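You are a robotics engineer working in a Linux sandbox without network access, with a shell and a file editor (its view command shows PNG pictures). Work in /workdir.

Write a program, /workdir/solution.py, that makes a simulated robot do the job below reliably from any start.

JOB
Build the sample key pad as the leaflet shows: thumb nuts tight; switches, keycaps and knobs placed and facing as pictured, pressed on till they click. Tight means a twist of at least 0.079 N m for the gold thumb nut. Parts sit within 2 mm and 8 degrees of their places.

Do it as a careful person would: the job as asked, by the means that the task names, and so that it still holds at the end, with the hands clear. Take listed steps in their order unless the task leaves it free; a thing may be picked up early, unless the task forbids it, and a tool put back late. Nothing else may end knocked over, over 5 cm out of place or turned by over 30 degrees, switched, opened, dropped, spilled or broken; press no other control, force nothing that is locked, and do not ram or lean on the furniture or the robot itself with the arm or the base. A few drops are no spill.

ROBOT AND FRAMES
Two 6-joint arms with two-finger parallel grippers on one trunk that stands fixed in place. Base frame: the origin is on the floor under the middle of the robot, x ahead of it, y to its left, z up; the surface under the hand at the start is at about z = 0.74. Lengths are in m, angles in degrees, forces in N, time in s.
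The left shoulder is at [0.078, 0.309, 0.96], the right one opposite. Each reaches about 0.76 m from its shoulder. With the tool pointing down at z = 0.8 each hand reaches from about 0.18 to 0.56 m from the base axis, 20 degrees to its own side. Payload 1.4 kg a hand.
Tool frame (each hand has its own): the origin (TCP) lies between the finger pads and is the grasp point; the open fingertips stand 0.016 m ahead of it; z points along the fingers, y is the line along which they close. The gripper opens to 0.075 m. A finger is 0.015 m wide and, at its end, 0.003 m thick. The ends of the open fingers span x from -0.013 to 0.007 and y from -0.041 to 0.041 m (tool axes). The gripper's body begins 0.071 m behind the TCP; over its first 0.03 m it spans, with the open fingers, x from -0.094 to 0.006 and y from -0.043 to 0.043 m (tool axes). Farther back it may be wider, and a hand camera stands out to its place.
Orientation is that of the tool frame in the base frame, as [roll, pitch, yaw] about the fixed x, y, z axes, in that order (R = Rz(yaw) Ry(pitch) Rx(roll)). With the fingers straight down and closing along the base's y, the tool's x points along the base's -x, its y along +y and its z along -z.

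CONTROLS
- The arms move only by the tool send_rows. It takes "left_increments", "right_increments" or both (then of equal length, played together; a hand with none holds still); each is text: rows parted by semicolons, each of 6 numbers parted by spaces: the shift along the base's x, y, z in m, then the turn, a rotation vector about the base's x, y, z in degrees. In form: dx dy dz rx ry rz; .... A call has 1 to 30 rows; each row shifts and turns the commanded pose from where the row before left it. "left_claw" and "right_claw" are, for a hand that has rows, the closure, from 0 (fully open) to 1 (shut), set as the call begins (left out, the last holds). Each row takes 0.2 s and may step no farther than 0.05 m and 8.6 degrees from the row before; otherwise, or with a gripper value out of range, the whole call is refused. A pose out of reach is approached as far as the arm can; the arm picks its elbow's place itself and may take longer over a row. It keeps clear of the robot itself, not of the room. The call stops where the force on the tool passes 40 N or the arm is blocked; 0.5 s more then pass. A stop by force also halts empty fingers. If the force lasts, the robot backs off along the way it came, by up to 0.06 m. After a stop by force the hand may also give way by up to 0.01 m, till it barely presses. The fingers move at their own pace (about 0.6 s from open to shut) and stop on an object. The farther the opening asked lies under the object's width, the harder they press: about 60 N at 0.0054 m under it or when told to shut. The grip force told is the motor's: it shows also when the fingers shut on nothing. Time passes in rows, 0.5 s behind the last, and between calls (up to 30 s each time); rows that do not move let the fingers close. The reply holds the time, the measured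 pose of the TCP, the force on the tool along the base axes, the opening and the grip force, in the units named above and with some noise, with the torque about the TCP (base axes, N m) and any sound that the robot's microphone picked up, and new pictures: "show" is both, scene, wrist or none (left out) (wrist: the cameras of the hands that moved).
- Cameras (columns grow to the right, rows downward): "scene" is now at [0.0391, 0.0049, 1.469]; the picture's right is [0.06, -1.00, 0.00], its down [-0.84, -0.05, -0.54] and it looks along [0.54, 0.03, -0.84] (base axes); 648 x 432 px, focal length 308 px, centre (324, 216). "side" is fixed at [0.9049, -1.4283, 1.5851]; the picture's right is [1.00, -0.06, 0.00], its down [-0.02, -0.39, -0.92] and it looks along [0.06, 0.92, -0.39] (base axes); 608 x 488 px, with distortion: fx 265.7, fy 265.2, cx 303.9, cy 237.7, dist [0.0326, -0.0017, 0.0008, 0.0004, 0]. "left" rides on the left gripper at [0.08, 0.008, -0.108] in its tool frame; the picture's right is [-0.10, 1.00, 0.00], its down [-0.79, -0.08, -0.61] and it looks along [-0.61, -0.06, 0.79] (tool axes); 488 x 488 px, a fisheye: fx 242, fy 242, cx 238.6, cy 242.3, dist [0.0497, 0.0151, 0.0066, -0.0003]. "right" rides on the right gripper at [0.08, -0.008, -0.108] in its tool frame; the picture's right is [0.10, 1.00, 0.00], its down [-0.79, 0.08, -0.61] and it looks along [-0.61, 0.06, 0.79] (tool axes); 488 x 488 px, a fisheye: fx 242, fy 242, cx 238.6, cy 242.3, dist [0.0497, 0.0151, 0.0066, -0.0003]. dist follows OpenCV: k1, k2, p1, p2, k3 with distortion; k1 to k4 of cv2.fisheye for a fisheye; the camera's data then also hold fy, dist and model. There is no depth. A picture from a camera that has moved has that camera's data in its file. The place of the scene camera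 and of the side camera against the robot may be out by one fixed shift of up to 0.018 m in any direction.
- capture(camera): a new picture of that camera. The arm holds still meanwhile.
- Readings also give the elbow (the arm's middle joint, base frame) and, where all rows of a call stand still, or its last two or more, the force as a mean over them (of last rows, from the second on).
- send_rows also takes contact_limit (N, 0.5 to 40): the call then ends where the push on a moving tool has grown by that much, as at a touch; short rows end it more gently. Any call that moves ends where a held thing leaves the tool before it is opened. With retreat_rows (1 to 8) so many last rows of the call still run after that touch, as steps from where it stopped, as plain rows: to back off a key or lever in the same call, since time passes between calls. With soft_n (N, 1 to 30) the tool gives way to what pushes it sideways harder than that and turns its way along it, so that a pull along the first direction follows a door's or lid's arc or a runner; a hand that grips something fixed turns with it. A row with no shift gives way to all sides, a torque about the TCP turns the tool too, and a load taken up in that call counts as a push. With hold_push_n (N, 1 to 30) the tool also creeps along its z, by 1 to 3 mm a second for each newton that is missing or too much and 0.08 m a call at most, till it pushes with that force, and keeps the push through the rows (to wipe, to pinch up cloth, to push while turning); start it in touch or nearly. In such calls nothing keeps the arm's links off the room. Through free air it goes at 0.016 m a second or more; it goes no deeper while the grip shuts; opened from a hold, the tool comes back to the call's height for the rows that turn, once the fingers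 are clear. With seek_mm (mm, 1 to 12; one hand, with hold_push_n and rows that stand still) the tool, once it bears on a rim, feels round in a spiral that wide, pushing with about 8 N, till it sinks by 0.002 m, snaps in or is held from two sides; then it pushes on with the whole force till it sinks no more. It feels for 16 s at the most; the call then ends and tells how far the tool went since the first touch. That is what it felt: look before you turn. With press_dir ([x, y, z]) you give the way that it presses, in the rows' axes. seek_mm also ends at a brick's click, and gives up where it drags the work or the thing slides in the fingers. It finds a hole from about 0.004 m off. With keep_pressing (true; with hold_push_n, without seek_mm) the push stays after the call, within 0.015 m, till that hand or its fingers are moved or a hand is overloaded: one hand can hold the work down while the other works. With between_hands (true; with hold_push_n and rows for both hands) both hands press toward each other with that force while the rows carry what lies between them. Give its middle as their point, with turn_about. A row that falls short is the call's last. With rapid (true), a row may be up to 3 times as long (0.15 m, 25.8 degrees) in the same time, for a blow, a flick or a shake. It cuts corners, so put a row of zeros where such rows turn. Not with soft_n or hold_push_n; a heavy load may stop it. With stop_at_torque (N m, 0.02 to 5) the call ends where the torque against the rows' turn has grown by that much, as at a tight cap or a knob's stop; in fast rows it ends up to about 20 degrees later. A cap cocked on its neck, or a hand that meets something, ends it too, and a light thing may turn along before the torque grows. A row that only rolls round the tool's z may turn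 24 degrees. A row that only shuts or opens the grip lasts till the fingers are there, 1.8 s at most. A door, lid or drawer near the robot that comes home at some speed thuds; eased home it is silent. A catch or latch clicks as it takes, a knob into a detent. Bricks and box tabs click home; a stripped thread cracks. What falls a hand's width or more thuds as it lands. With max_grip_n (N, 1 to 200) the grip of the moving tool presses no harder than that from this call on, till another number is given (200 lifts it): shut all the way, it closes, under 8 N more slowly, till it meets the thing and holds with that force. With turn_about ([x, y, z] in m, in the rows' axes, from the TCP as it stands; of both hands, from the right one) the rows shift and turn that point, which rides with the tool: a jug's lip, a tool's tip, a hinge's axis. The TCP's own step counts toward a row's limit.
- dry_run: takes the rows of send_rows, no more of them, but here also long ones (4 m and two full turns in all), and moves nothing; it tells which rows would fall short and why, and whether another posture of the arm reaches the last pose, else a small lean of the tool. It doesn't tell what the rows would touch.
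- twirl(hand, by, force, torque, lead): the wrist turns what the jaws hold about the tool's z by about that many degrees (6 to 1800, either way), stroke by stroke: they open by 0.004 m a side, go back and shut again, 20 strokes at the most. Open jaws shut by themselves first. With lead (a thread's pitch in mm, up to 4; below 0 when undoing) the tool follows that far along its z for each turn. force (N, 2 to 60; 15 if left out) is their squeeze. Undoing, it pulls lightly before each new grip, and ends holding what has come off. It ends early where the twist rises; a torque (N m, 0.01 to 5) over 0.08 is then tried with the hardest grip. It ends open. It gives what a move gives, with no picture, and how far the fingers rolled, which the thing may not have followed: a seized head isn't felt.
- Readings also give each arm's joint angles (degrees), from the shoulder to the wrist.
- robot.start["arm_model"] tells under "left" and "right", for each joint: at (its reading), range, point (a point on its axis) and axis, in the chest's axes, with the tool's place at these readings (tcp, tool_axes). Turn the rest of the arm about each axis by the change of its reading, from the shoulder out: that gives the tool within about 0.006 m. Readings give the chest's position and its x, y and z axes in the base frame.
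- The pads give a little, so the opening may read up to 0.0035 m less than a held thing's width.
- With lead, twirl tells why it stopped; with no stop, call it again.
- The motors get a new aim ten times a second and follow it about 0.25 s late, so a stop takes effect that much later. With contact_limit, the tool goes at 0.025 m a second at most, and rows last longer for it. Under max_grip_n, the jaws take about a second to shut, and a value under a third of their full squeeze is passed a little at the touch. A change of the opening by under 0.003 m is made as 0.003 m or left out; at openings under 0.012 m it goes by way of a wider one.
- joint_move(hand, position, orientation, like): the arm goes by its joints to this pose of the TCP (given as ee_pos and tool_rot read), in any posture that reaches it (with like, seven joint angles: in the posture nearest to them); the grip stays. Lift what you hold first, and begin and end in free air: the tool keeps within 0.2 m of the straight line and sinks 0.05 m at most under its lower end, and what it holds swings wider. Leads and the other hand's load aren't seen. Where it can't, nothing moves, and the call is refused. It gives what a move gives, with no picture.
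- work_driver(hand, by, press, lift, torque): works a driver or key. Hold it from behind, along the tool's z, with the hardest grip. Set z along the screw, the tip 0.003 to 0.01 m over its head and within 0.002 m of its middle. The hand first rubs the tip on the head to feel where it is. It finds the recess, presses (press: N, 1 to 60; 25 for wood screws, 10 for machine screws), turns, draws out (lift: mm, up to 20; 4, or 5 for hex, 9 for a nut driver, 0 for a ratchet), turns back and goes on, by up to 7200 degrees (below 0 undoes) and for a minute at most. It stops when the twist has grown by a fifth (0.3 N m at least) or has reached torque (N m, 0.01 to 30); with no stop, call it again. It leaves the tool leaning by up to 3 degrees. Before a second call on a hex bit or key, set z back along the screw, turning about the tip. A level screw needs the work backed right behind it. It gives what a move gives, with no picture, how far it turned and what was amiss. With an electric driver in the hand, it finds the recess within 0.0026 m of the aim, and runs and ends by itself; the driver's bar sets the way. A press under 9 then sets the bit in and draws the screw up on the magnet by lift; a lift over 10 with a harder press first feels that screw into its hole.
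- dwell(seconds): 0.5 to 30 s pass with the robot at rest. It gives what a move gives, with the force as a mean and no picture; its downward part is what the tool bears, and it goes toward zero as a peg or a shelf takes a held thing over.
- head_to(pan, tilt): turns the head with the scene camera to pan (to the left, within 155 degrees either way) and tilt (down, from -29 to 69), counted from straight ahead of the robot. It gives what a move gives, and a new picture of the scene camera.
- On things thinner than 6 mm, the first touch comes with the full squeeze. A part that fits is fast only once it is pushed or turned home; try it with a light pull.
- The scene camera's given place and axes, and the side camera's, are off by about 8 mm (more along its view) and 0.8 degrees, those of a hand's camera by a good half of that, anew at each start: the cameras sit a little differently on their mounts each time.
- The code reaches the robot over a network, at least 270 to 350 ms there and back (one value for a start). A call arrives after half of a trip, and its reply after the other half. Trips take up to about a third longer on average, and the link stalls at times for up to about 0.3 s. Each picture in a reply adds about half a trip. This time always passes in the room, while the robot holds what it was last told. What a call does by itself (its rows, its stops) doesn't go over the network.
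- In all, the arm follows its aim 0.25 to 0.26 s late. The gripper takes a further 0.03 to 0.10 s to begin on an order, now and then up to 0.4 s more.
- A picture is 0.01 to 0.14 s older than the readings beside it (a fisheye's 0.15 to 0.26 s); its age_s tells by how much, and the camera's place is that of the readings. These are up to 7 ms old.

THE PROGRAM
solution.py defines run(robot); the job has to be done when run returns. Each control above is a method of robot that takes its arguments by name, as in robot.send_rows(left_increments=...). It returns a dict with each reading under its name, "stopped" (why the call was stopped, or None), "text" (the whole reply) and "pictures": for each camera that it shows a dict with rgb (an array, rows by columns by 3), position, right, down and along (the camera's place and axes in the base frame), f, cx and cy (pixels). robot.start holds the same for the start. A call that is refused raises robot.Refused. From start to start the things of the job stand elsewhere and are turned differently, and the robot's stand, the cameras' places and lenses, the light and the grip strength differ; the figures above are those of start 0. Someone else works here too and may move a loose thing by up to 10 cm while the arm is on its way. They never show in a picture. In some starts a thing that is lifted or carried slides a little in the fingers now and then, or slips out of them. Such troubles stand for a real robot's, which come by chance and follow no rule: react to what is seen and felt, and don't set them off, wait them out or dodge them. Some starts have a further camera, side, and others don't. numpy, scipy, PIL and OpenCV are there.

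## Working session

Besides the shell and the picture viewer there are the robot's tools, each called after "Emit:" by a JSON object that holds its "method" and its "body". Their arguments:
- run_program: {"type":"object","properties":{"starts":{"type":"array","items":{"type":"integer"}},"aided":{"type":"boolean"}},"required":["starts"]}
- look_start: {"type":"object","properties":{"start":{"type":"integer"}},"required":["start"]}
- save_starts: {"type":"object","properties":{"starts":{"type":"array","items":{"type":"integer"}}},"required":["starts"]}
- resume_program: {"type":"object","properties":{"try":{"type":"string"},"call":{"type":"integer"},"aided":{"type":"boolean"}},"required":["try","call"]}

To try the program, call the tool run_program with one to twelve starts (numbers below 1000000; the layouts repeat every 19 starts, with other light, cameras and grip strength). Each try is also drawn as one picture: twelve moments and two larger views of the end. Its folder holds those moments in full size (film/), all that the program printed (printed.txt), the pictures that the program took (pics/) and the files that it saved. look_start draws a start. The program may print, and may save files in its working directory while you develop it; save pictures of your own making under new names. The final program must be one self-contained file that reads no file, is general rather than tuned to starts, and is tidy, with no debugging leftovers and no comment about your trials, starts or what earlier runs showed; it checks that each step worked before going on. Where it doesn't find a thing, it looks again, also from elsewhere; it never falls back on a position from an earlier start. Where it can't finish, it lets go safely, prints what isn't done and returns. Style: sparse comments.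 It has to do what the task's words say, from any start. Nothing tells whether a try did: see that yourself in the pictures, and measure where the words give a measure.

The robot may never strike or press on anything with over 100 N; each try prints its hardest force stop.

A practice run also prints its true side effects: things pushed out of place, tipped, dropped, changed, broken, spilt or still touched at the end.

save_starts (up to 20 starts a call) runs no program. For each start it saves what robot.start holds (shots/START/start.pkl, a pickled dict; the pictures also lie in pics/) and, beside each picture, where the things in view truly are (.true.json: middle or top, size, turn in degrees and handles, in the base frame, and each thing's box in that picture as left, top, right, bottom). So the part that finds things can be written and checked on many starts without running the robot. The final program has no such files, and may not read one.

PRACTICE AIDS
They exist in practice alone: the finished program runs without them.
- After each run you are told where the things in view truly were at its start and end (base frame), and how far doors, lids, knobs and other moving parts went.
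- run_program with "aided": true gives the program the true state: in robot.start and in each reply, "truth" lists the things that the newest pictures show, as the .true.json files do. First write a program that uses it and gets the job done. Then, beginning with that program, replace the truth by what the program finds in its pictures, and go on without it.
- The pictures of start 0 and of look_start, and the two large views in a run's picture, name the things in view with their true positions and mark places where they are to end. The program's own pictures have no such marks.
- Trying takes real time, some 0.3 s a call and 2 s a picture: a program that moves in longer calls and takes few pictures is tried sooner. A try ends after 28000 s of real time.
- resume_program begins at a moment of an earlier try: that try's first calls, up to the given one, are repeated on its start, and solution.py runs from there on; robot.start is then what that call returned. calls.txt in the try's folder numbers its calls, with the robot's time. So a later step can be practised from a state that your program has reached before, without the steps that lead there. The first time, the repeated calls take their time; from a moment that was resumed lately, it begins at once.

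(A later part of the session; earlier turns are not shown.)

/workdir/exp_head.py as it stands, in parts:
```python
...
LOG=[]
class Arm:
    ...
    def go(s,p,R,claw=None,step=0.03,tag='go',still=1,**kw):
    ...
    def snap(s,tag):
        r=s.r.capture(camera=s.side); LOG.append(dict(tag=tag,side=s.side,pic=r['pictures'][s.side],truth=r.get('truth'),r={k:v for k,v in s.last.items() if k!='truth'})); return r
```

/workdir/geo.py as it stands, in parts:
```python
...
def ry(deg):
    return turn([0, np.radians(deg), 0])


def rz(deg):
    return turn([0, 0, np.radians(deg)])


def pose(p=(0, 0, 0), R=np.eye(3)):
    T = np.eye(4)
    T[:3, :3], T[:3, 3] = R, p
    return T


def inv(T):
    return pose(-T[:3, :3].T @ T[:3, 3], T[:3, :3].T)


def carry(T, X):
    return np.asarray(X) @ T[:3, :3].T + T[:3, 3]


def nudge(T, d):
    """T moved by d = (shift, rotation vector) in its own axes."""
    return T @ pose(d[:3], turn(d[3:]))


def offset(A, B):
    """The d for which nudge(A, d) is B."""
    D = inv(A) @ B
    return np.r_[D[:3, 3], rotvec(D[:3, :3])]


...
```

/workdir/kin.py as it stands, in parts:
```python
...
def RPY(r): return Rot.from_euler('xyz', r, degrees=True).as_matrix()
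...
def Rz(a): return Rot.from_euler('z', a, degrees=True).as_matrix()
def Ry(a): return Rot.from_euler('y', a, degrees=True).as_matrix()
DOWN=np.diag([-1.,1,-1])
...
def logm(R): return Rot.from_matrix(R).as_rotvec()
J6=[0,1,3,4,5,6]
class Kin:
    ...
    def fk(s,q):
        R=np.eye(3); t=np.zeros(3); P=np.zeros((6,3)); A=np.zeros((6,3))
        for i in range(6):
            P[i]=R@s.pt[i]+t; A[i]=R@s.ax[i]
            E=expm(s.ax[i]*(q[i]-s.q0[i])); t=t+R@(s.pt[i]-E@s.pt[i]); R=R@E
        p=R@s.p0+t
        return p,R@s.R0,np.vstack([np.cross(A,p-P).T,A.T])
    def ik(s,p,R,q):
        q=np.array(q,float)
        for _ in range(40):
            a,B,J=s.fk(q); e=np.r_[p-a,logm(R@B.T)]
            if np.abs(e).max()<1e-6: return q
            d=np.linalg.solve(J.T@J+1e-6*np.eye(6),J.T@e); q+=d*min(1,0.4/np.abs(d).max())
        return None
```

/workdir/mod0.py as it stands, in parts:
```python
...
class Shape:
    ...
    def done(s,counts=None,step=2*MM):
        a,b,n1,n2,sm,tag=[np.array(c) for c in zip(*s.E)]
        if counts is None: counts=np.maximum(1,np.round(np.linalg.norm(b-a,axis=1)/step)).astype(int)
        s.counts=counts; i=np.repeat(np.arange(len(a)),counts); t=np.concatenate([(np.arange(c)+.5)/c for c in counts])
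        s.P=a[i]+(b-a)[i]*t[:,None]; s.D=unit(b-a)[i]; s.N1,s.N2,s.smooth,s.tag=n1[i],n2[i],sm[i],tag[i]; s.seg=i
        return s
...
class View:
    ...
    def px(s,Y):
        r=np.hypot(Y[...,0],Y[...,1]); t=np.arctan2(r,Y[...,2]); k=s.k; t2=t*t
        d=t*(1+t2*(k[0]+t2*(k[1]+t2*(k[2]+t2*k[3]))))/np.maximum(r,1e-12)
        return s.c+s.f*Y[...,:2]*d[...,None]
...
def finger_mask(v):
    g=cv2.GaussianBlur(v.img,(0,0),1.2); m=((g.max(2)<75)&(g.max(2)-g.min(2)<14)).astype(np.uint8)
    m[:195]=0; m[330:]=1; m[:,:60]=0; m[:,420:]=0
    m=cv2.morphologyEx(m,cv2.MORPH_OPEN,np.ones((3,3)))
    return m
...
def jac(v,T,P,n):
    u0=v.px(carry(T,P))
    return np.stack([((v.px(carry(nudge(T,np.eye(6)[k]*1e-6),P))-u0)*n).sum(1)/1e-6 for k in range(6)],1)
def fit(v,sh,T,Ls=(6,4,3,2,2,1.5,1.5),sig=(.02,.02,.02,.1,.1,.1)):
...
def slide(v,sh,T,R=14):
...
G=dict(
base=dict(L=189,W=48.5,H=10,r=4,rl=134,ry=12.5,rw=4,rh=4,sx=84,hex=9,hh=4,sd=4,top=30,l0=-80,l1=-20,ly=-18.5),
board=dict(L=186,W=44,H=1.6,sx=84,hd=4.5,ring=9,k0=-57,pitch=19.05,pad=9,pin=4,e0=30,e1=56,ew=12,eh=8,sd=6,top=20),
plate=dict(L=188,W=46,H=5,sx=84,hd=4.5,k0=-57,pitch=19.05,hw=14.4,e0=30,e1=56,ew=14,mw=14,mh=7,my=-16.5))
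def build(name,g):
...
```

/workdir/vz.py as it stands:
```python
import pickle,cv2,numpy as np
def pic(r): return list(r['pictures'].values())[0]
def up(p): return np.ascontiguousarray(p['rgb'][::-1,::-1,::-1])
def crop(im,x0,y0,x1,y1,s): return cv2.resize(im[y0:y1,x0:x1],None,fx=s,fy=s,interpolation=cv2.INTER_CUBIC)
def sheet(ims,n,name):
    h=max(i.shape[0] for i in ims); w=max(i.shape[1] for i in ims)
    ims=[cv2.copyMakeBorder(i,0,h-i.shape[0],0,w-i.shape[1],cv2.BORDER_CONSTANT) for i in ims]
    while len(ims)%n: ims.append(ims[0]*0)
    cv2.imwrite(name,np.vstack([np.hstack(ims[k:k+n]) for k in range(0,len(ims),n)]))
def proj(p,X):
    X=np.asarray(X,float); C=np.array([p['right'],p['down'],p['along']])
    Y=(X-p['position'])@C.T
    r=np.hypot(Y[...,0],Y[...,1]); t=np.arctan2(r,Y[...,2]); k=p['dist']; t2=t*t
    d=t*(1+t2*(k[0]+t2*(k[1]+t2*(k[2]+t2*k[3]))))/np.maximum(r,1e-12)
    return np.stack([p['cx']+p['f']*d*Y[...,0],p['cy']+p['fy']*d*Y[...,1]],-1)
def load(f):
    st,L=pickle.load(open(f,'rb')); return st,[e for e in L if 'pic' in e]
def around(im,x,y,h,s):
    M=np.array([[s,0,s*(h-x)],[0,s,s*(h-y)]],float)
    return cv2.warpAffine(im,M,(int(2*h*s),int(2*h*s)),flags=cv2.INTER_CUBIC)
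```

View /workdir/v/a.png

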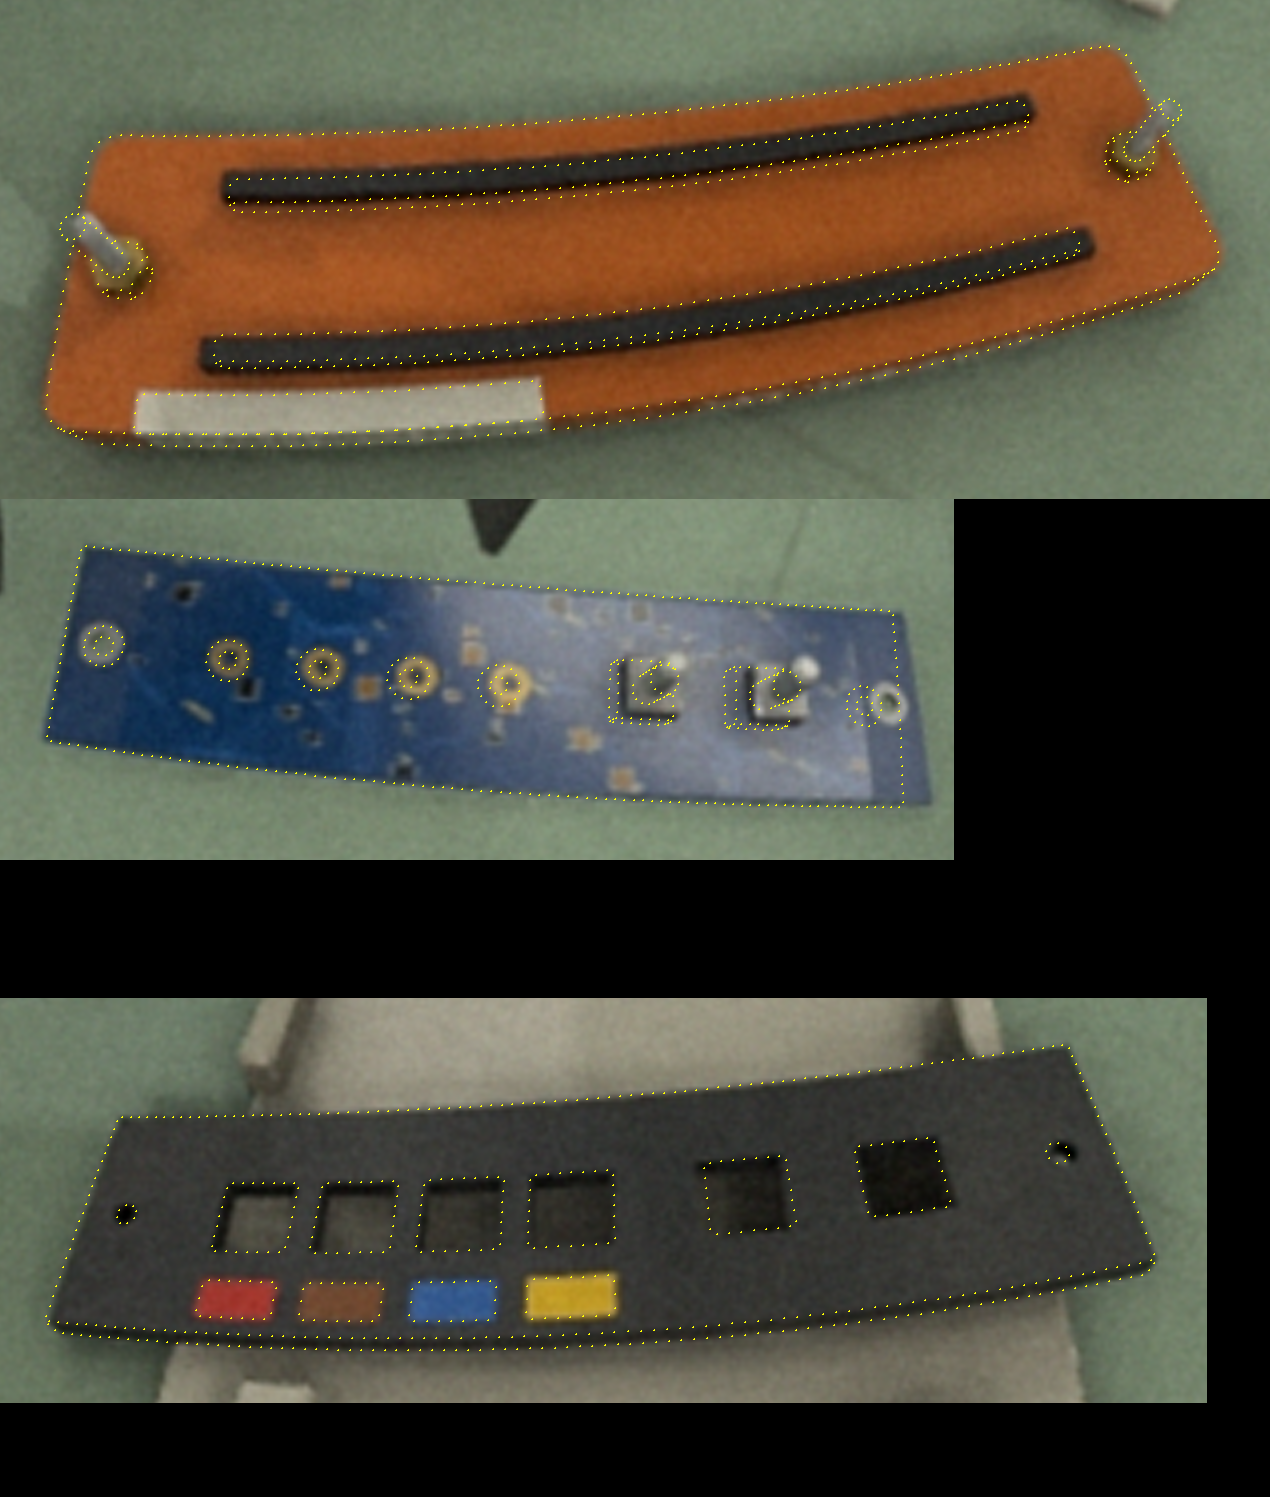

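```bash
cd /workdir; cat > an3.py <<'E'
from mod0 import *
from vz import *
import sys,os
np.set_printoptions(precision=2,suppress=True,linewidth=170)
rng=np.random.default_rng(0)
name=sys.argv[1]; full={'base':'key pad base','board':'key pad board','plate':'switch plate'}[name]
g=dict(G[name])
if name=='base': g.update(ry=13,rw=5,rl=137,H=12)
items=[]
for run in ('004_start18','004_start9'):
    st,P=load(f'runs/{run}/log.pkl')
    for k,e in enumerate(P):
        t=[t for t in e['truth'] if t['name']==full]
        if not t or e['side']!='left' and name=='plate': continue
        t=t[0]; v=View(e['pic']); Tw=pose([*t['centre'][:2],t['foot_top_z'][0] if not t['tilt'] else t['centre'][2]-.0025],rz(t['yaw']))
        if t['tilt']: Tw=Tw@pose(R=ry(-4))
        T=inv(v.read)@Tw
        if np.linalg.norm(T[:3,3])>.24: continue
        u=v.px(carry(T,[[-.06,0,0],[.06,0,0]]))
        if u.min()<10 or u.max()>470 or u[:,1].max()>300: continue
        v.mask=cv2.dilate(finger_mask(v),np.ones((5,5)))
        if name=='plate':
            v.mask=cv2.dilate(finger_mask(View(P[8]['pic'])),np.ones((7,7)))
        items.append(dict(run=run,k=k,v=v,T=T,Tw=Tw,e=e))
sh=build(name,g).done()
for it in items:
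    best=(0,None)
    for tr in range(14):
        T=nudge(it['T'],rng.normal(0,1,6)*[.006,.006,.008,.04,.04,.04]*(tr>0)); T,_=slide(it['v'],sh,T,24)
        T,q,_=fit(it['v'],sh,T,Ls=(10,8,8,6,6,4,3,2,2))
        if q>best[0]: best=(q,T)
    it['q'],it['T']=best
items=[it for it in items if it['q']>.4]
keys=[k for k in g if k!='L']
for rnd in range(8):
    sh=build(name,g).done(); dP=[]
    for k in keys: dP.append(build(name,{**g,k:g[k]+.01}).done(sh.counts).P-sh.P)
    H=np.eye(len(keys))*1.; b=np.zeros(len(keys))
    for it in items:
        v=it['v']; it['T'],it['q'],x=fit(v,sh,it['T'],Ls=(4,3,3) if rnd<4 else (2,2,1.5)); i,uv,n,w,r,_=x; T=it['T']
        u0=v.px(carry(T,sh.P[i])); J=jac(v,T,sh.P[i],n); S=np.stack([((v.px(carry(T,sh.P[i]+d[i]))-u0)*n).sum(1)/.01 for d in dP],1)
        S=S-J@np.linalg.solve((J.T*w)@J,(J.T*w)@S); H+=(S.T*w)@S; b+=(S.T*w)@r; it['rms']=np.sqrt((w*r*r).sum()/w.sum())
    d=np.linalg.solve(H,b)
    for k,x in zip(keys,d): g[k]+=x*1.3
print({k:round(float(x),2) for k,x in g.items()})
print(len(items),np.array([it['q'] for it in items]),np.median([it['rms'] for it in items]))
pickle.dump((g,[dict(run=it['run'],k=it['k'],T=it['T'],Tw=it['Tw'],q=it['q'],read=it['v'].read,r=it['e']['r'],side=it['e']['side']) for it in items]),open(f'fit_{name}.pkl','wb'))
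E
export OMP_NUM_THREADS=1 OPENBLAS_NUM_THREADS=1; time (python3 an3.py base > o1 2>&1 & (python3 an3.py board; python3 an3.py plate) > o2 2>&1; wait); cat o1 o2
```

```text
{'L': 189.0, 'W': 49.95, 'H': 8.37, 'r': 5.3, 'rl': 138.79, 'ry': 13.92, 'rw': 4.75, 'rh': 3.52, 'sx': 84.56, 'hex': 9.66, 'hh': 4.04, 'sd': 3.98, 'top': 25.43, 'l0': -79.7, 'l1': -19.86, 'ly': -18.69}
31 [0.69 0.82 0.86 0.65 0.73 0.84 0.9  0.8  0.92 0.86 0.86 0.71 0.85 0.9  0.92 0.94 0.91 0.85 0.83 0.92 0.73 0.91 0.89 0.9  0.89 0.88 0.92 0.88 0.61 0.93 0.68] 0.16068760639156648
{'L': 186.0, 'W': 44.4, 'H': 0.11, 'sx': 85.1, 'hd': 4.8, 'ring': 9.45, 'k0': -58.09, 'pitch': 19.07, 'pad': 8.32, 'pin': 3.4, 'e0': 28.03, 'e1': 55.97, 'ew': 11.84, 'eh': 6.01, 'sd': 5.71, 'top': 17.48}
36 [0.89 0.93 0.87 0.78 0.88 0.91 0.89 0.87 0.87 0.89 0.88 0.84 0.86 0.86 0.84 0.82 0.82 0.83 0.89 0.85 0.75 0.9  0.93 0.91 0.86 0.89 0.88 0.89 0.92 0.87 0.91 0.8  0.87
 0.92 0.88 0.89] 0.1512186642817425
{'L': 188.0, 'W': 46.09, 'H': 4.94, 'sx': 85.04, 'hd': 4.6, 'k0': -58.0, 'pitch': 19.06, 'hw': 14.24, 'e0': 28.02, 'e1': 56.04, 'ew': 14.74, 'mw': 14.27, 'mh': 7.3, 'my': -16.47}
17 [0.85 0.83 0.8  0.89 0.91 0.8  0.93 0.77 0.87 0.83 0.8  0.86 0.94 0.9  0.86 0.78 0.82] 0.12468472975271781
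real	0m53.104s
user	1m20.992s
sys	0m6.419s
```

```bash
cd /workdir; cat > an4.py <<'E'
from mod0 import *
from vz import *
from kin import Kin,RPY,J6
from scipy.optimize import least_squares
np.set_printoptions(precision=2,suppress=True,linewidth=190)
for run in ('004_start18','004_start9'):
    st,L=pickle.load(open(f'runs/{run}/log.pkl','rb')); K=Kin(st,'left')
    # direction history
    hist={}; k=0; qprev=None; dirs=np.zeros(6)
    for e in L:
        if 'pic' in e: hist[k]=dirs.copy(); k+=1
        elif e['side']=='left':
            q=np.radians(e['r']['left_joint angles'])[J6]
            if qprev is not None: dirs=np.clip(dirs+(q-qprev)/.01,-1,1)
            qprev=q
    D=[]
    for oi,name in enumerate(('base','board','plate')):
        g,items=pickle.load(open(f'fit_{name}.pkl','rb'))
        for it in items:
            if it['run']!=run or it['side']!='left' or it['q']<.75: continue
            if run=='004_start9' and (name=='plate' and it['k']>25 or name=='base' and it['k']<9): continue
            r=it['r']; Tt=pose(r['left_ee_pos'],RPY(r['left_tool_rot'])); q=K.ik(Tt[:3,3],Tt[:3,:3],np.radians(r['left_joint angles'])[J6])
            T=it['T'].copy()
            if name=='base': T[:3,3]*=85/84.56
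            D.append(dict(o=oi,k=it['k'],q=q,T=T,Tw=it['Tw'],mount=inv(Tt)@it['read'],dir=hist[it['k']]))
    M=D[0]['mount']; print(run,len(D),'mount spread',np.std([offset(M,d['mount']) for d in D],0)*1e3)
    Tw={d['o']:d['Tw'] for d in D}
    def grav(q):
        p,R,J=K.fk(q); c=p+R@[-.03,0,-.1]; Jz=J[2]+np.cross(J[3:].T,c-p)[:,2]
        return Jz
    for d in D: d['g']=grav(d['q'])
    def res(x,use,raw=False):
        out=[]
        for d in D:
            q=d['q']+x[:6]+use[0]*x[30:36]*d['g']+use[1]*x[36:42]*d['dir']+use[2]*x[42:48]*(d['q']-D[0]['q'])
            p,R,_=K.fk(q); Tc=nudge(pose(p,R)@M,x[6:12]); To=nudge(Tw[d['o']],x[12+6*d['o']:18+6*d['o']])
            out.append(offset(inv(Tc)@To,d['T']))
        out=np.array(out)
        if raw: return out
        pr=np.r_[[.05]*6,[.004]*3,[.01]*3,[.0005,.0005,.004,.002,.002,.005],[.0005,.0005,.002,.002,.002,.005],[.001,.001,.003,.1,.1,.01],[.3]*6,[.02]*6,[.03]*6]
        return np.r_[(out/[.0005,.0005,.0005,.007,.004,.003]).ravel(),x/pr]
    print('raw',res(np.zeros(48),(0,0,0),1).std(0)*[1e3,1e3,1e3,57,57,57])
    for use in ((0,0,0),(1,0,0),(0,1,0),(1,1,0),(1,1,1)):
        x=least_squares(res,np.zeros(48),args=(use,),x_scale=.01,loss='soft_l1',f_scale=2).x; r=res(x,use,1)
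        print(use,'rms',r.std(0)*[1e3,1e3,1e3,57,57,57],'off',np.degrees(x[:6]),'mount',x[6:9]*1e3,np.degrees(x[9:12]))
        print('      sag',np.degrees(x[30:36]),'back',np.degrees(x[36:42]),'gain',x[42:48]*100,'objz',x[[14,20,26]]*1e3)
E
export OMP_NUM_THREADS=1 OPENBLAS_NUM_THREADS=1; time python3 an4.py
```

```text
004_start18 26 mount spread [0.36 0.26 0.18 0.6  0.66 0.58]
raw [2.98 3.08 4.44 1.01 2.15 0.4 ]
(0, 0, 0) rms [0.78 0.83 0.56 0.76 0.21 0.16] off [ 1.01  0.2   0.63 -3.7   1.52  1.21] mount [ 2.25  1.88 -5.03] [-0.18  0.31  0.05]
      sag [0. 0. 0. 0. 0. 0.] back [0. 0. 0. 0. 0. 0.] gain [0. 0. 0. 0. 0. 0.] objz [-0.13 -1.22 -4.51]
(1, 0, 0) rms [0.69 0.69 0.67 0.84 0.24 0.17] off [ 1.41 -3.26  1.52 -3.68  1.57  1.43] mount [ 2.77  2.09 -4.41] [ 0.06  0.17 -0.09]
      sag [  0.    -6.06  -1.97   2.15 -18.25 -20.19] back [0. 0. 0. 0. 0. 0.] gain [0. 0. 0. 0. 0. 0.] objz [ 2.19  0.22 -4.82]
(0, 1, 0) rms [0.44 0.74 0.5  0.78 0.19 0.1 ] off [ 1.    0.26  0.52 -3.7   1.42  1.38] mount [ 2.35  1.74 -4.73] [-0.18  0.32  0.04]
      sag [-0.  0.  0.  0.  0. -0.] back [-0.11 -0.03 -0.01  0.01 -0.11 -0.05] gain [0. 0. 0. 0. 0. 0.] objz [-0.23 -1.56 -4.92]
(1, 1, 0) rms [0.41 0.73 0.66 0.85 0.23 0.1 ] off [ 1.33 -3.16  1.49 -3.67  1.49  1.55] mount [ 2.89  2.28 -4.42] [ 0.04  0.18 -0.09]
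      sag [ -0.    -6.    -1.77   2.65 -17.22 -10.87] back [-0.1  -0.02 -0.01 -0.03 -0.07 -0.05] gain [0. 0. 0. 0. 0. 0.] objz [ 2.35  0.17 -4.87]
(1, 1, 1) rms [0.39 0.51 0.48 0.86 0.21 0.16] off [ 1.25 -0.56  2.07 -5.42  1.45  1.55] mount [ 2.32  2.24 -5.46] [-0.04  0.29  0.02]
      sag [ -0.     3.77  -0.63 -19.17  -5.06 -17.55] back [-0.13 -0.07 -0.03 -0.02 -0.09 -0.02] gain [ 2.06  1.27 -1.45  2.27  0.85 -0.31] objz [ 0.12  0.31 -2.62]
004_start9 28 mount spread [0.25 0.52 0.33 1.19 1.24 0.78]
raw [7.02 5.62 8.61 2.55 3.47 0.44]
(0, 0, 0) rms [1.17 0.89 0.71 1.18 0.26 0.14] off [-0.66  1.08 -1.88  6.27 -0.59 -2.77] mount [ 0.91  2.47 -6.8 ] [ 0.38 -0.06  0.03]
      sag [0. 0. 0. 0. 0. 0.] back [0. 0. 0. 0. 0. 0.] gain [0. 0. 0. 0. 0. 0.] objz [14.62 11.6   8.08]
(1, 0, 0) rms [1.06 1.11 0.97 1.01 0.28 0.14] off [-1.    4.83 -4.85  6.   -0.55 -3.03] mount [ 0.52 -1.3  -1.86] [ 0.28 -0.03  0.08]
      sag [  0.     5.81  -6.67 -10.07  12.28  13.72] back [0. 0. 0. 0. 0. 0.] gain [0. 0. 0. 0. 0. 0.] objz [ 5.62  0.79 -0.38]
(0, 1, 0) rms [1.14 0.79 0.49 1.17 0.2  0.12] off [-0.96  1.65 -3.01  6.82 -0.7  -3.03] mount [ 0.19  1.03 -5.95] [ 0.35 -0.08  0.06]
      sag [-0. -0. -0. -0. -0. -0.] back [-0.09  0.01  0.2   0.04  0.02  0.05] gain [0. 0. 0. 0. 0. 0.] objz [13.25 10.54  7.59]
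(1, 1, 0) rms [1.01 0.97 0.7  1.03 0.26 0.11] off [-1.09  4.29 -4.86  6.01 -0.68 -3.15] mount [ 0.18 -1.9  -1.55] [ 0.3  -0.01  0.12]
      sag [ 0.    4.84 -7.27 -8.08  6.2   6.44] back [-0.08 -0.04  0.1   0.07 -0.05  0.08] gain [0. 0. 0. 0. 0. 0.] objz [ 4.99  0.58 -0.58]
(1, 1, 1) rms [0.49 0.77 0.81 1.05 0.27 0.22] off [-1.02  4.96 -9.37  7.22 -0.46 -2.71] mount [-0.22 -0.65 -1.99] [0.32 0.11 0.23]
      sag [  0.     2.19 -10.9    0.05  -0.31  44.94] back [-0.09 -0.05 -0.   -0.02  0.03 -0.08] gain [-4.67  0.02  2.35  0.39 -1.93  0.49] objz [ 4.24  0.89 -1.71]
real	0m50.815s
user	0m50.611s
sys	0m0.094s
```

```bash
cd /workdir
cat > e.py <<'E'
def jrows(A,qs,tag):
    rows=[]
    for q in qs:
        p,R,_=A.k.fk(q); rows.append(' '.join('%.6f'%v for v in np.r_[p-A.cp,np.degrees(logm(R@A.cR.T))])); A.cp,A.cR=p,R
    A.last=A.r.send_rows(**{A.side+'_increments':';'.join(rows)})
    p,R=A.pose(); A.q=A.k.ik(p,R,np.radians(A.last[A.side+'_joint angles'])[J6])
    LOG.append(dict(tag=tag,qc=qs[-1].copy(),q=A.q.copy(),p=p,cp=A.cp))
def run(robot):
    rng=np.random.default_rng(0)
    A=Arm(robot,'left'); A.go([0.35,0.15,0.83],DOWN,tag='first'); q=A.k.ik(A.cp,A.cR,A.q)
    for d in [0.06]*35+[-0.06]*45:
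        q=q+np.radians(d); jrows(A,[q],'ramp')
    q0=q.copy(); band=np.radians([.35,.7,.45,.4,.4,.5])
    for k in range(24):
        jrows(A,[q0+np.radians(rng.normal(0,1.5,6))]*2,'away')
        t=q0+np.radians(.1*(k%4))
        if k<12: jrows(A,[t+band*a*(-1)**i for i,a in enumerate(np.linspace(2.5,.3,14))]+[t],'dither')
        else: jrows(A,[t-band*a for a in [4,4,4,4,3.5,3,2.5,2,1.5,1,.5,0]],'oneway')
    pickle.dump((robot.start,LOG),open('log.pkl','wb'))
E
cat kin.py exp_head.py e.py > solution.py
```

```text
(no output)
```

Emit:
{"method": "run_program", "body": {"starts": [3]}}

```text
start 3: the program crashed; ended at 159 s after 111 calls; force stops 0; side effects: none; picture: runs/005_start3/film.png
truly, at the start (base frame, m): key pad base middle [0.475, 0.131, 0.755], turned -82.0 degrees; key pad board middle [0.347, 0.288, 0.75], turned -68.0 degrees; switch plate middle [0.516, 0.35, 0.758], turned -92.0 degrees; gold thumb nut middle [0.397, 0.109, 0.747], turned -91.0 degrees; plain silver knob middle [0.571, -0.11, 0.748], turned 73.0 degrees; gold thumb nut middle [0.572, -0.049, 0.747], turned 154.0 degrees; plain silver knob middle [0.618, 0.091, 0.748], turned -164.0 degrees; red key switch middle [0.26, -0.146, 0.748], turned -67.0 degrees; brown key switch middle [0.301, -0.062, 0.748], turned -121.0 degrees; blue key switch middle [0.603, 0.044, 0.748], turned -10.0 degrees; yellow key switch middle [0.395, -0.219, 0.748], turned -109.0 degrees; white back keycap middle [0.332, 0.152, 0.745], turned 46.0 degrees; green play keycap middle [0.285, 0.0, 0.745], turned -143.0 degrees; orange pause keycap middle [0.543, 0.004, 0.745], turned 100.0 degrees; grey skip keycap middle [0.305, 0.097, 0.745], turned -178.0 degrees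; corroded grey battery middle [0.56, -0.41, 0.766], turned -90.0 degrees
truly, at the end (base frame, m): key pad base middle [0.475, 0.131, 0.755], turned -82.0 degrees; key pad board middle [0.347, 0.288, 0.75], turned -68.0 degrees; switch plate middle [0.516, 0.35, 0.758], turned -92.0 degrees; gold thumb nut middle [0.397, 0.109, 0.747], turned -91.0 degrees; plain silver knob middle [0.571, -0.11, 0.748], turned 73.0 degrees; gold thumb nut middle [0.572, -0.049, 0.747], turned 154.0 degrees; plain silver knob middle [0.618, 0.091, 0.748], turned -164.0 degrees; red key switch middle [0.26, -0.146, 0.748], turned -67.0 degrees; brown key switch middle [0.301, -0.062, 0.748], turned -121.0 degrees; blue key switch middle [0.603, 0.044, 0.748], turned -10.0 degrees; yellow key switch middle [0.395, -0.219, 0.748], turned -109.0 degrees; white back keycap middle [0.332, 0.152, 0.745], turned 46.0 degrees; green play keycap middle [0.285, 0.0, 0.745], turned -143.0 degrees; orange pause keycap middle [0.543, 0.004, 0.745], turned 100.0 degrees; grey skip keycap middle [0.305, 0.097, 0.745], turned -178.0 degrees; leaflet middle [0.784, 0.234, 0.873], turned -78.0 degrees
Traceback (most recent call last):
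  File "solution.py", line 77, in run
    else: jrows(A,[t-band*a for a in [4,4,4,4,3.5,3,2.5,2,1.5,1,.5,0]],'oneway')
          ~~~~~^^^^^^^^^^^^^^^^^^^^^^^^^^^^^^^^^^^^^^^^^^^^^^^^^^^^^^^^^^^^^^^^^
  File "solution.py", line 64, in jrows
    A.last=A.r.send_rows(**{A.side+'_increments':';'.join(rows)})
           ~~~~~~~~~~~~~^^^^^^^^^^^^^^^^^^^^^^^^^^^^^^^^^^^^^^^^^
Refused: row 1 steps farther than a row can; nothing moved
```

```bash
cd /workdir; python3 -c "
import pickle,numpy as np
np.set_printoptions(precision=2,suppress=True,linewidth=190)
st,L=pickle.load(open('runs/005_start3/log.pkl','rb'))
R=[e for e in L if e['tag']=='ramp']; q=np.degrees([e['q'] for e in R])
for j in range(6): print(j,' '.join('%d'%round(x*100) for x in q[:,j]-q[0,j]))
for t in ('dither','oneway'):
    for e in L:
        if e['tag']==t: print(t,np.degrees(e['q']-e['qc']),(e['p']-e['cp'])*1e3)
"
```

```text
Traceback (most recent call last):
  File "<string>", line 4, in <module>
    st,L=pickle.load(open('runs/005_start3/log.pkl','rb'))
                     ~~~~^^^^^^^^^^^^^^^^^^^^^^^^^^^^^^^^
FileNotFoundError: [Errno 2] No such file or directory: 'runs/005_start3/log.pkl'
```

```bash
cd /workdir; python3 - <<'E'
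s=open('e.py').read()
s=s.replace("    rows=[]\n","    rows=[]; q1=A.k.ik(A.cp,A.cR,A.q); n=int(np.abs(qs[0]-q1).max()/.03); qs=[q1+(qs[0]-q1)*(i+1)/(n+1) for i in range(n)]+qs\n")
s=s.replace("def run(robot):","def run(robot):\n    try: main(robot)\n    finally: pickle.dump((robot.start,LOG),open('log.pkl','wb'))\ndef main(robot):")
open('e.py','w').write(s)
E
cat kin.py exp_head.py e.py > solution.py
```

```text
(no output)
```

Emit:
{"method": "run_program", "body": {"starts": [3]}}

```text
start 3: the program ran to its end; ended at 215 s after 129 calls; force stops 0; side effects: none; picture: runs/006_start3/film.png
truly, at the start (base frame, m): key pad base middle [0.475, 0.131, 0.755], turned -82.0 degrees; key pad board middle [0.347, 0.288, 0.75], turned -68.0 degrees; switch plate middle [0.516, 0.35, 0.758], turned -92.0 degrees; gold thumb nut middle [0.397, 0.109, 0.747], turned -91.0 degrees; plain silver knob middle [0.571, -0.11, 0.748], turned 73.0 degrees; gold thumb nut middle [0.572, -0.049, 0.747], turned 154.0 degrees; plain silver knob middle [0.618, 0.091, 0.748], turned -164.0 degrees; red key switch middle [0.26, -0.146, 0.748], turned -67.0 degrees; brown key switch middle [0.301, -0.062, 0.748], turned -121.0 degrees; blue key switch middle [0.603, 0.044, 0.748], turned -10.0 degrees; yellow key switch middle [0.395, -0.219, 0.748], turned -109.0 degrees; white back keycap middle [0.332, 0.152, 0.745], turned 46.0 degrees; green play keycap middle [0.285, 0.0, 0.745], turned -143.0 degrees; orange pause keycap middle [0.543, 0.004, 0.745], turned 100.0 degrees; grey skip keycap middle [0.305, 0.097, 0.745], turned -178.0 degrees; corroded grey battery middle [0.56, -0.41, 0.766], turned -90.0 degrees
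truly, at the end (base frame, m): key pad base middle [0.475, 0.131, 0.755], turned -82.0 degrees; key pad board middle [0.347, 0.288, 0.75], turned -68.0 degrees; switch plate middle [0.516, 0.35, 0.758], turned -92.0 degrees; gold thumb nut middle [0.397, 0.109, 0.747], turned -91.0 degrees; plain silver knob middle [0.571, -0.11, 0.748], turned 73.0 degrees; gold thumb nut middle [0.572, -0.049, 0.747], turned 154.0 degrees; plain silver knob middle [0.618, 0.091, 0.748], turned -164.0 degrees; red key switch middle [0.26, -0.146, 0.748], turned -67.0 degrees; brown key switch middle [0.301, -0.062, 0.748], turned -121.0 degrees; blue key switch middle [0.603, 0.044, 0.748], turned -10.0 degrees; yellow key switch middle [0.395, -0.219, 0.748], turned -109.0 degrees; white back keycap middle [0.332, 0.152, 0.745], turned 46.0 degrees; green play keycap middle [0.285, 0.0, 0.745], turned -143.0 degrees; orange pause keycap middle [0.543, 0.004, 0.745], turned 100.0 degrees; grey skip keycap middle [0.305, 0.097, 0.745], turned -178.0 degrees; leaflet middle [0.784, 0.234, 0.873], turned -78.0 degrees
```

```bash
cd /workdir; python3 -c "
import pickle,numpy as np
np.set_printoptions(precision=2,suppress=True,linewidth=190)
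st,L=pickle.load(open('runs/006_start3/log.pkl','rb'))
R=[e for e in L if e['tag']=='ramp']; q=np.degrees([e['q'] for e in R])
for j in range(6): print(j,' '.join('%d'%round(x*100) for x in q[:,j]-q[0,j]))
for t in ('dither','oneway'):
    for e in L:
        if e['tag']==t: print(t,np.degrees(e['q']-e['qc']),(e['p']-e['cp'])*1e3)
"
```

```text
0 0 -12 -4 -9 -6 -4 -4 0 9 15 9 12 17 21 52 51 50 50 69 69 72 70 79 75 88 101 95 104 109 122 116 117 118 144 160 162 154 158 138 140 128 135 133 130 121 118 102 99 101 98 94 96 63 62 64 64 58 71 59 30 34 27 23 15 14 -1 -8 -6 -12 -9 -31 -47 -44 -43 -58 -79 -80 -84 -89 -119
1 0 6 25 28 58 58 81 85 78 99 101 98 102 97 102 106 110 107 119 154 147 154 154 160 163 153 166 175 170 197 199 197 221 233 222 233 224 234 238 237 229 230 224 224 235 234 226 227 227 223 225 227 215 212 216 212 209 211 217 180 179 180 179 172 158 170 163 164 139 137 139 137 131 131 124 107 105 105 98 86
2 0 12 22 20 25 27 43 36 51 50 47 55 73 79 80 102 104 134 129 124 130 129 143 139 169 178 181 170 178 176 190 210 218 198 213 203 212 194 187 188 165 167 168 171 162 158 128 130 121 128 122 122 132 136 130 132 130 84 80 83 84 85 82 67 59 45 47 27 38 37 28 24 -13 -28 -13 -21 -17 -24 -27 -30
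3 0 -18 -15 -16 -6 -9 6 8 4 42 39 35 57 47 58 77 67 52 63 86 79 82 90 98 99 91 98 114 111 136 127 131 154 180 164 175 162 184 182 182 190 188 139 136 143 144 141 142 142 66 84 82 66 65 58 52 52 42 49 12 16 14 14 18 -9 2 -1 4 -5 -11 -30 -27 -35 -33 -40 -67 -69 -59 -71 -72
4 0 0 -3 -3 -2 -2 -5 -5 27 33 24 24 25 29 65 66 57 62 97 94 98 94 94 90 117 121 119 123 123 154 150 150 146 180 174 178 174 178 170 170 170 170 175 174 171 162 149 159 163 156 160 160 126 126 130 134 125 128 124 92 101 102 93 101 69 65 69 64 64 68 37 28 39 34 34 -9 -9 0 -1 -37
5 0 -2 -4 -8 -6 -4 -4 0 -1 4 -2 2 6 10 32 30 29 29 48 47 50 47 57 52 65 68 102 110 116 128 122 122 122 148 164 165 158 161 151 154 152 149 149 156 146 144 128 125 128 86 92 94 61 60 71 72 66 70 67 40 44 37 33 35 33 18 12 4 -22 -19 -41 -47 -44 -42 -58 -69 -70 -74 -69 -99
dither [ 0.03  0.01  0.33 -0.13  0.2  -0.07] [-1.25  1.04 -1.29]
dither [-0.04  0.14  0.06 -0.11  0.03  0.15] [-0.04  0.26 -1.04]
dither [-0.06  0.08  0.03 -0.24  0.11 -0.06] [ 0.86  0.38 -0.7 ]
dither [-0.03  0.25 -0.09  0.03 -0.05 -0.13] [-0.13  0.19 -1.06]
dither [-0.06  0.3   0.18 -0.22  0.08  0.14] [-0.55  0.74 -2.39]
dither [ 0.06  0.25 -0.12 -0.01  0.12  0.06] [ 0.16 -0.14 -1.04]
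dither [-0.11  0.01 -0.23  0.19  0.07 -0.11] [0.96 0.58 0.8 ]
dither [ 0.01  0.34  0.11 -0.08  0.1   0.11] [-0.93  0.59 -2.26]
dither [-0.04  0.14  0.06 -0.03  0.12  0.15] [-0.25  0.64 -0.99]
dither [-0.01 -0.16  0.03  0.04  0.11  0.09] [0.16 0.26 0.76]
dither [-0.07  0.21 -0.09  0.21 -0.09 -0.07] [-0.64  0.48 -0.7 ]
dither [ 0.04  0.05 -0.32  0.19  0.07 -0.17] [ 0.97 -0.31  0.84]
oneway [-0.18 -0.46 -0.35 -0.12 -0.18 -0.2 ] [ 3.65 -0.86  3.71]
oneway [ 0.   -0.45 -0.57 -0.13 -0.09 -0.21] [ 4.56 -2.14  4.36]
oneway [-0.13 -0.71 -0.23 -0.24 -0.3  -0.14] [ 3.66 -1.62  4.6 ]
oneway [-0.1  -0.75 -0.18 -0.12 -0.15 -0.11] [ 3.07 -1.11  4.64]
oneway [-0.4  -0.51 -0.33  0.02 -0.46 -0.51] [3.35 0.04 4.11]
oneway [-0.24 -0.49 -0.19 -0.14 -0.34 -0.25] [ 2.86 -0.64  3.36]
oneway [-0.04 -0.63 -0.45 -0.1  -0.3  -0.15] [ 3.96 -2.32  5.  ]
oneway [-0.25 -0.8  -0.19 -0.05 -0.39 -0.36] [ 3.07 -0.71  5.04]
oneway [-0.24 -0.6  -0.23 -0.22 -0.46 -0.35] [ 3.45 -1.16  4.11]
oneway [-0.28 -0.46 -0.29 -0.02 -0.47 -0.18] [ 2.86 -0.84  3.66]
oneway [-0.16 -0.19 -0.44  0.11 -0.27 -0.17] [ 2.56 -0.82  2.6 ]
oneway [-0.06 -0.58 -0.44 -0.11 -0.33  0.03] [ 3.87 -2.41  4.64]
```

```bash
cd /workdir
cat > e.py <<'E'
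def run(robot):
    try: main(robot)
    finally: pickle.dump((robot.start,LOG),open('log.pkl','wb'))
def show(A,t):
    p,R=A.pose(); r=A.last; print(t,'err',np.round((p-A.cp)*1e3,1),np.round(np.degrees(logm(R@A.cR.T)),1),'z',p[2],'F',r[A.side+'_ft_force'],r['stopped'],'t',r['time_s'])
def main(robot):
    L=Arm(robot,'left'); R=Arm(robot,'right')
    R.go([0.3,-0.15,0.9],DOWN); L.go([0.3,0.2,0.95],DOWN)
    for cl,yaw in ((0,0),(0,35),(1,0)):
        R.go([0.36,-0.04,0.88],Rz(yaw)@DOWN,claw=cl,still=4)
        for p,t in (([0.36,0.06,0.95],42),([0.36,0.07,0.92],55)):
            Rl=Rz(-90)@Ry(-t)@DOWN
            if L.go(np.array(p)+[0,.03,0],Rl,still=2): L.snap('other'); LOG[-1]['other']=(R.pose(),cl)
        L.go([0.34,0.2,0.95],Rz(-90)@Ry(-40)@DOWN)
    R.go([0.3,-0.35,0.9],DOWN,claw=0)
    T={t['name']:np.array(t['centre']) for t in robot.start['truth']}
    L.go([0.3,0.2,0.88],DOWN)
    for yaw,p in ((0,[.22,.2,.79]),(-45,[.22,.33,.79]),(45,[.24,.16,.79])):
        L.go(np.array(p)+[0,0,.04],Rz(yaw)@Ry(-38)@DOWN); 
        if L.go(p,Rz(yaw)@Ry(-38)@DOWN,still=2): L.snap('baseside')
        L.go(np.array(p)+[0,0,.04],Rz(yaw)@Ry(-38)@DOWN)
    L.go([0.3,0.4,0.88],DOWN,claw=1); L.go([0.3,0.4,0.78],DOWN); show(L,'above')
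    for z in np.arange(.775,.72,-.005): L.go([0.3,0.4,z],DOWN,still=2); show(L,'down')
    L.go([0.3,0.4,0.79],DOWN); show(L,'up')
    L.go([0.3,0.4,0.73],DOWN,step=.005,contact_limit=3); show(L,'touch'); print(L.last['text'][:700])
    L.go([0.3,0.4,0.76],DOWN); show(L,'up30'); L.cp=L.pose()[0]
    for f in (3,10,30):
        L.go(L.cp-[0,0,.025],DOWN); show(L,'near')
        L.go(L.cp,DOWN,still=10,hold_push_n=f); show(L,'push'); print([l for l in L.last['text'].split('\n') if not l.startswith(('left_','right_','chest','head'))])
        L.go(L.cp+[0,0,.025],DOWN); show(L,'up25'); L.cp=L.pose()[0]
    L.go([0.3,0.45,0.9],DOWN,claw=0)
    rng=np.random.default_rng(0)
    for n in ('yellow key switch','orange pause keycap','blue key switch','grey skip keycap'):
        c=T[n]
        for k,yaw in enumerate((-80,-40,0,40,80)):
            az=np.degrees(np.arctan2(c[1]+.3,c[0]-.06)); Rr=Rz(az+yaw)@Ry(-(10,35)[k%2])@DOWN
            p=c+Rz(az+yaw)@[(.02,.0)[k%2],0,0]; p[2]=.785
            R.go([R.cp[0],R.cp[1],.82],R.cR); R.go(p+[0,0,.035],Rr)
            if R.go(p,Rr,still=2): R.snap(n)
E
cat kin.py exp_head.py e.py > solution.py
```

```text
(no output)
```

Emit:
{"method": "run_program", "body": {"starts": [18], "aided": true}}

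```text
start 18: the program ran to its end; ended at 233 s after 139 calls; force stops 0; side effects: none; picture: runs/007_start18/film.png
truly, at the start (base frame, m): key pad base middle [0.305, 0.241, 0.755], turned -46.0 degrees; key pad board middle [0.342, 0.038, 0.75], turned -152.0 degrees; switch plate middle [0.488, 0.266, 0.752], turned -86.0 degrees; gold thumb nut middle [0.489, 0.076, 0.747], turned -26.0 degrees; plain silver knob middle [0.373, -0.118, 0.748], turned -146.0 degrees; gold thumb nut middle [0.289, -0.073, 0.747], turned 110.0 degrees; plain silver knob middle [0.293, -0.219, 0.748], turned 144.0 degrees; red key switch middle [0.496, -0.02, 0.748], turned -132.0 degrees; brown key switch middle [0.628, -0.16, 0.748], turned 176.0 degrees; blue key switch middle [0.541, -0.219, 0.748], turned -1.0 degrees; yellow key switch middle [0.465, -0.056, 0.748], turned -75.0 degrees; white back keycap middle [0.583, -0.17, 0.745], turned -106.0 degrees; orange pause keycap middle [0.368, -0.229, 0.745], turned 167.0 degrees; grey skip keycap middle [0.553, -0.297, 0.745], turned -142.0 degrees
truly, at the end (base frame, m): key pad base middle [0.305, 0.241, 0.755], turned -46.0 degrees; key pad board middle [0.342, 0.038, 0.75], turned -152.0 degrees; switch plate middle [0.488, 0.266, 0.752], turned -86.0 degrees; gold thumb nut middle [0.489, 0.076, 0.747], turned -26.0 degrees; plain silver knob middle [0.373, -0.118, 0.748], turned -146.0 degrees; gold thumb nut middle [0.289, -0.073, 0.747], turned 110.0 degrees; plain silver knob middle [0.293, -0.219, 0.748], turned 144.0 degrees; red key switch middle [0.496, -0.02, 0.748], turned -132.0 degrees; brown key switch middle [0.628, -0.16, 0.748], turned 176.0 degrees; blue key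 switch middle [0.541, -0.219, 0.748], turned -1.0 degrees; yellow key switch middle [0.465, -0.056, 0.748], turned -75.0 degrees; white back keycap middle [0.583, -0.17, 0.745], turned -106.0 degrees; green play keycap middle [0.619, -0.254, 0.745], turned -42.0 degrees; orange pause keycap middle [0.368, -0.229, 0.745], turned 167.0 degrees; grey skip keycap middle [0.553, -0.297, 0.745], turned -142.0 degrees; corroded grey battery middle [0.56, -0.51, 0.766], turned -90.0 degrees
  51.3] [7.1 6.2 9.9] z 0.8013 F [-0.1, 0.1, 1.3] None t 67.5
down err [  9.7 -67.8  52.3] [7.  6.2 9.9] z 0.7973 F [0.0, -0.1, 0.2] None t 69.0
down err [  9.4 -68.   52.2] [7.  6.2 9.9] z 0.7922 F [-0.7, 0.1, 1.4] None t 70.5
down err [  9.6 -67.4  52. ] [7.  6.2 9.9] z 0.787 F [0.0, -0.7, 0.2] None t 72.0
down err [  9.5 -67.6  52.1] [7.  6.1 9.9] z 0.7821 F [-0.1, 0.5, -0.1] None t 73.4
down err [  9.6 -67.4  52.3] [7.1 6.3 9.9] z 0.7773 F [-0.8, -0.5, 1.2] None t 74.9
down err [ 10.  -67.6  52.3] [7.  6.2 9.9] z 0.7723 F [-0.3, 0.1, 0.9] None t 76.4
up err [  3.7 -67.9  45.9] [7.1 7.5 9.9] z 0.8359 F [0.1, -0.6, -0.4] None t 78.1
touch err [  9.5 -67.7  52.6] [7.  6.2 9.9] z 0.7826 F [-0.3, -0.5, -0.4] None t 81.8
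time_s: 81.8
left_ee_pos: [0.3095, 0.3323, 0.7826]
left_tool_rot: [172.5, -5.5, -169.7]
left_ft_force: [-0.3, -0.5, -0.4]
left_ft_torque: [0.0, 0.04, 0.0]
left_width: 0.0
left_grip_force: 36.6
left_joint angles: [-3.9, 27.6, 0.0, 121.1, 37.6, 96.9, 6.4]
left_elbow: [0.2021, 0.31, 1.1941]
right_ee_pos: [0.3, -0.3511, 0.8977]
right_tool_rot: [-179.7, -0.3, 179.7]
right_ft_force: [0.5, 0.0, -0.1]
right_ft_torque: [-0.01, -0.03, 0.01]
right_width: 0.0745
right_grip_force: 0.0
right_joint angles: [-10.0, 6.9, 0.0, 116.3, 57.0, 90.3, -9.8]
right_elbow: [0.1112, -0.309, 1.2221]
left joints allow a turn about the tool's z of: [130.0, -110.0]
chest position: [-0.0001, 0.0001, 0.96]
chest axes: [[1.0,
up30 err [  3.7 -68.2  45.9] [7.1 7.5 9.8] z 0.8059 F [-0.2, 0.3, 0.1] None t 83.2
near err [6.4 0.9 7. ] [7.  6.  9.9] z 0.7879 F [-0.7, -0.1, -0.5] None t 84.5
push err [  3.1   3.  -16.5] [ 7.   6.1 10. ] z 0.7644 F [-0.4, -1.1, 0.8] None t 87.5
['time_s: 87.5', "left joints allow a turn about the tool's z of: [130.0, -120.0]"]
up25 err [ -4.5   2.6 -24.6] [6.9 7.6 9.9] z 0.7813 F [-0.3, -0.5, -0.8] None t 88.7
near err [7.8 0.6 7.5] [ 7.  6. 10.] z 0.7638 F [0.9, 0.5, 0.5] None t 90.0
push err [6.6 1.1 0.9] [7.  6.  9.8] z 0.7572 F [-0.4, -1.9, 11.4] None t 93.1
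['time_s: 93.1', "left joints allow a turn about the tool's z of: [130.0, -120.0]"]
up25 err [  0.7   0.8 -15.9] [7.  7.4 9.8] z 0.7654 F [0.9, 0.6, -0.7] None t 94.4
near err [ 6.2  1.4 16.8] [6.9 5.9 9.9] z 0.7572 F [-0.8, -2.2, 15.2] None t 95.7
push err [ 6.2  1.7 16.8] [7.  6.5 9.7] z 0.7572 F [-0.8, -3.1, 28.7] None t 98.7
['time_s: 98.7', "left joints allow a turn about the tool's z of: [130.0, -120.0]"]
up25 err [ 6.2  1.7 -8. ] [6.8 6.2 9.7] z 0.7574 F [2.1, -3.0, 10.0] None t 100.0
```

```bash
cd /workdir; python3 -c "
from vz import *
st,P=load('runs/007_start18/log.pkl')
print([e['tag'][:4] for e in P])
sheet([up(e['pic'])[180:] for e in P if e['tag'] in('other','baseside')],3,'v/a.png')
"
```

```text
['othe', 'othe', 'othe', 'othe', 'othe', 'othe', 'base', 'base', 'yell', 'yell', 'yell', 'yell', 'yell', 'oran', 'oran', 'oran', 'oran', 'oran', 'blue', 'blue', 'blue', 'blue', 'blue', 'grey', 'grey', 'grey', 'grey', 'grey']
```

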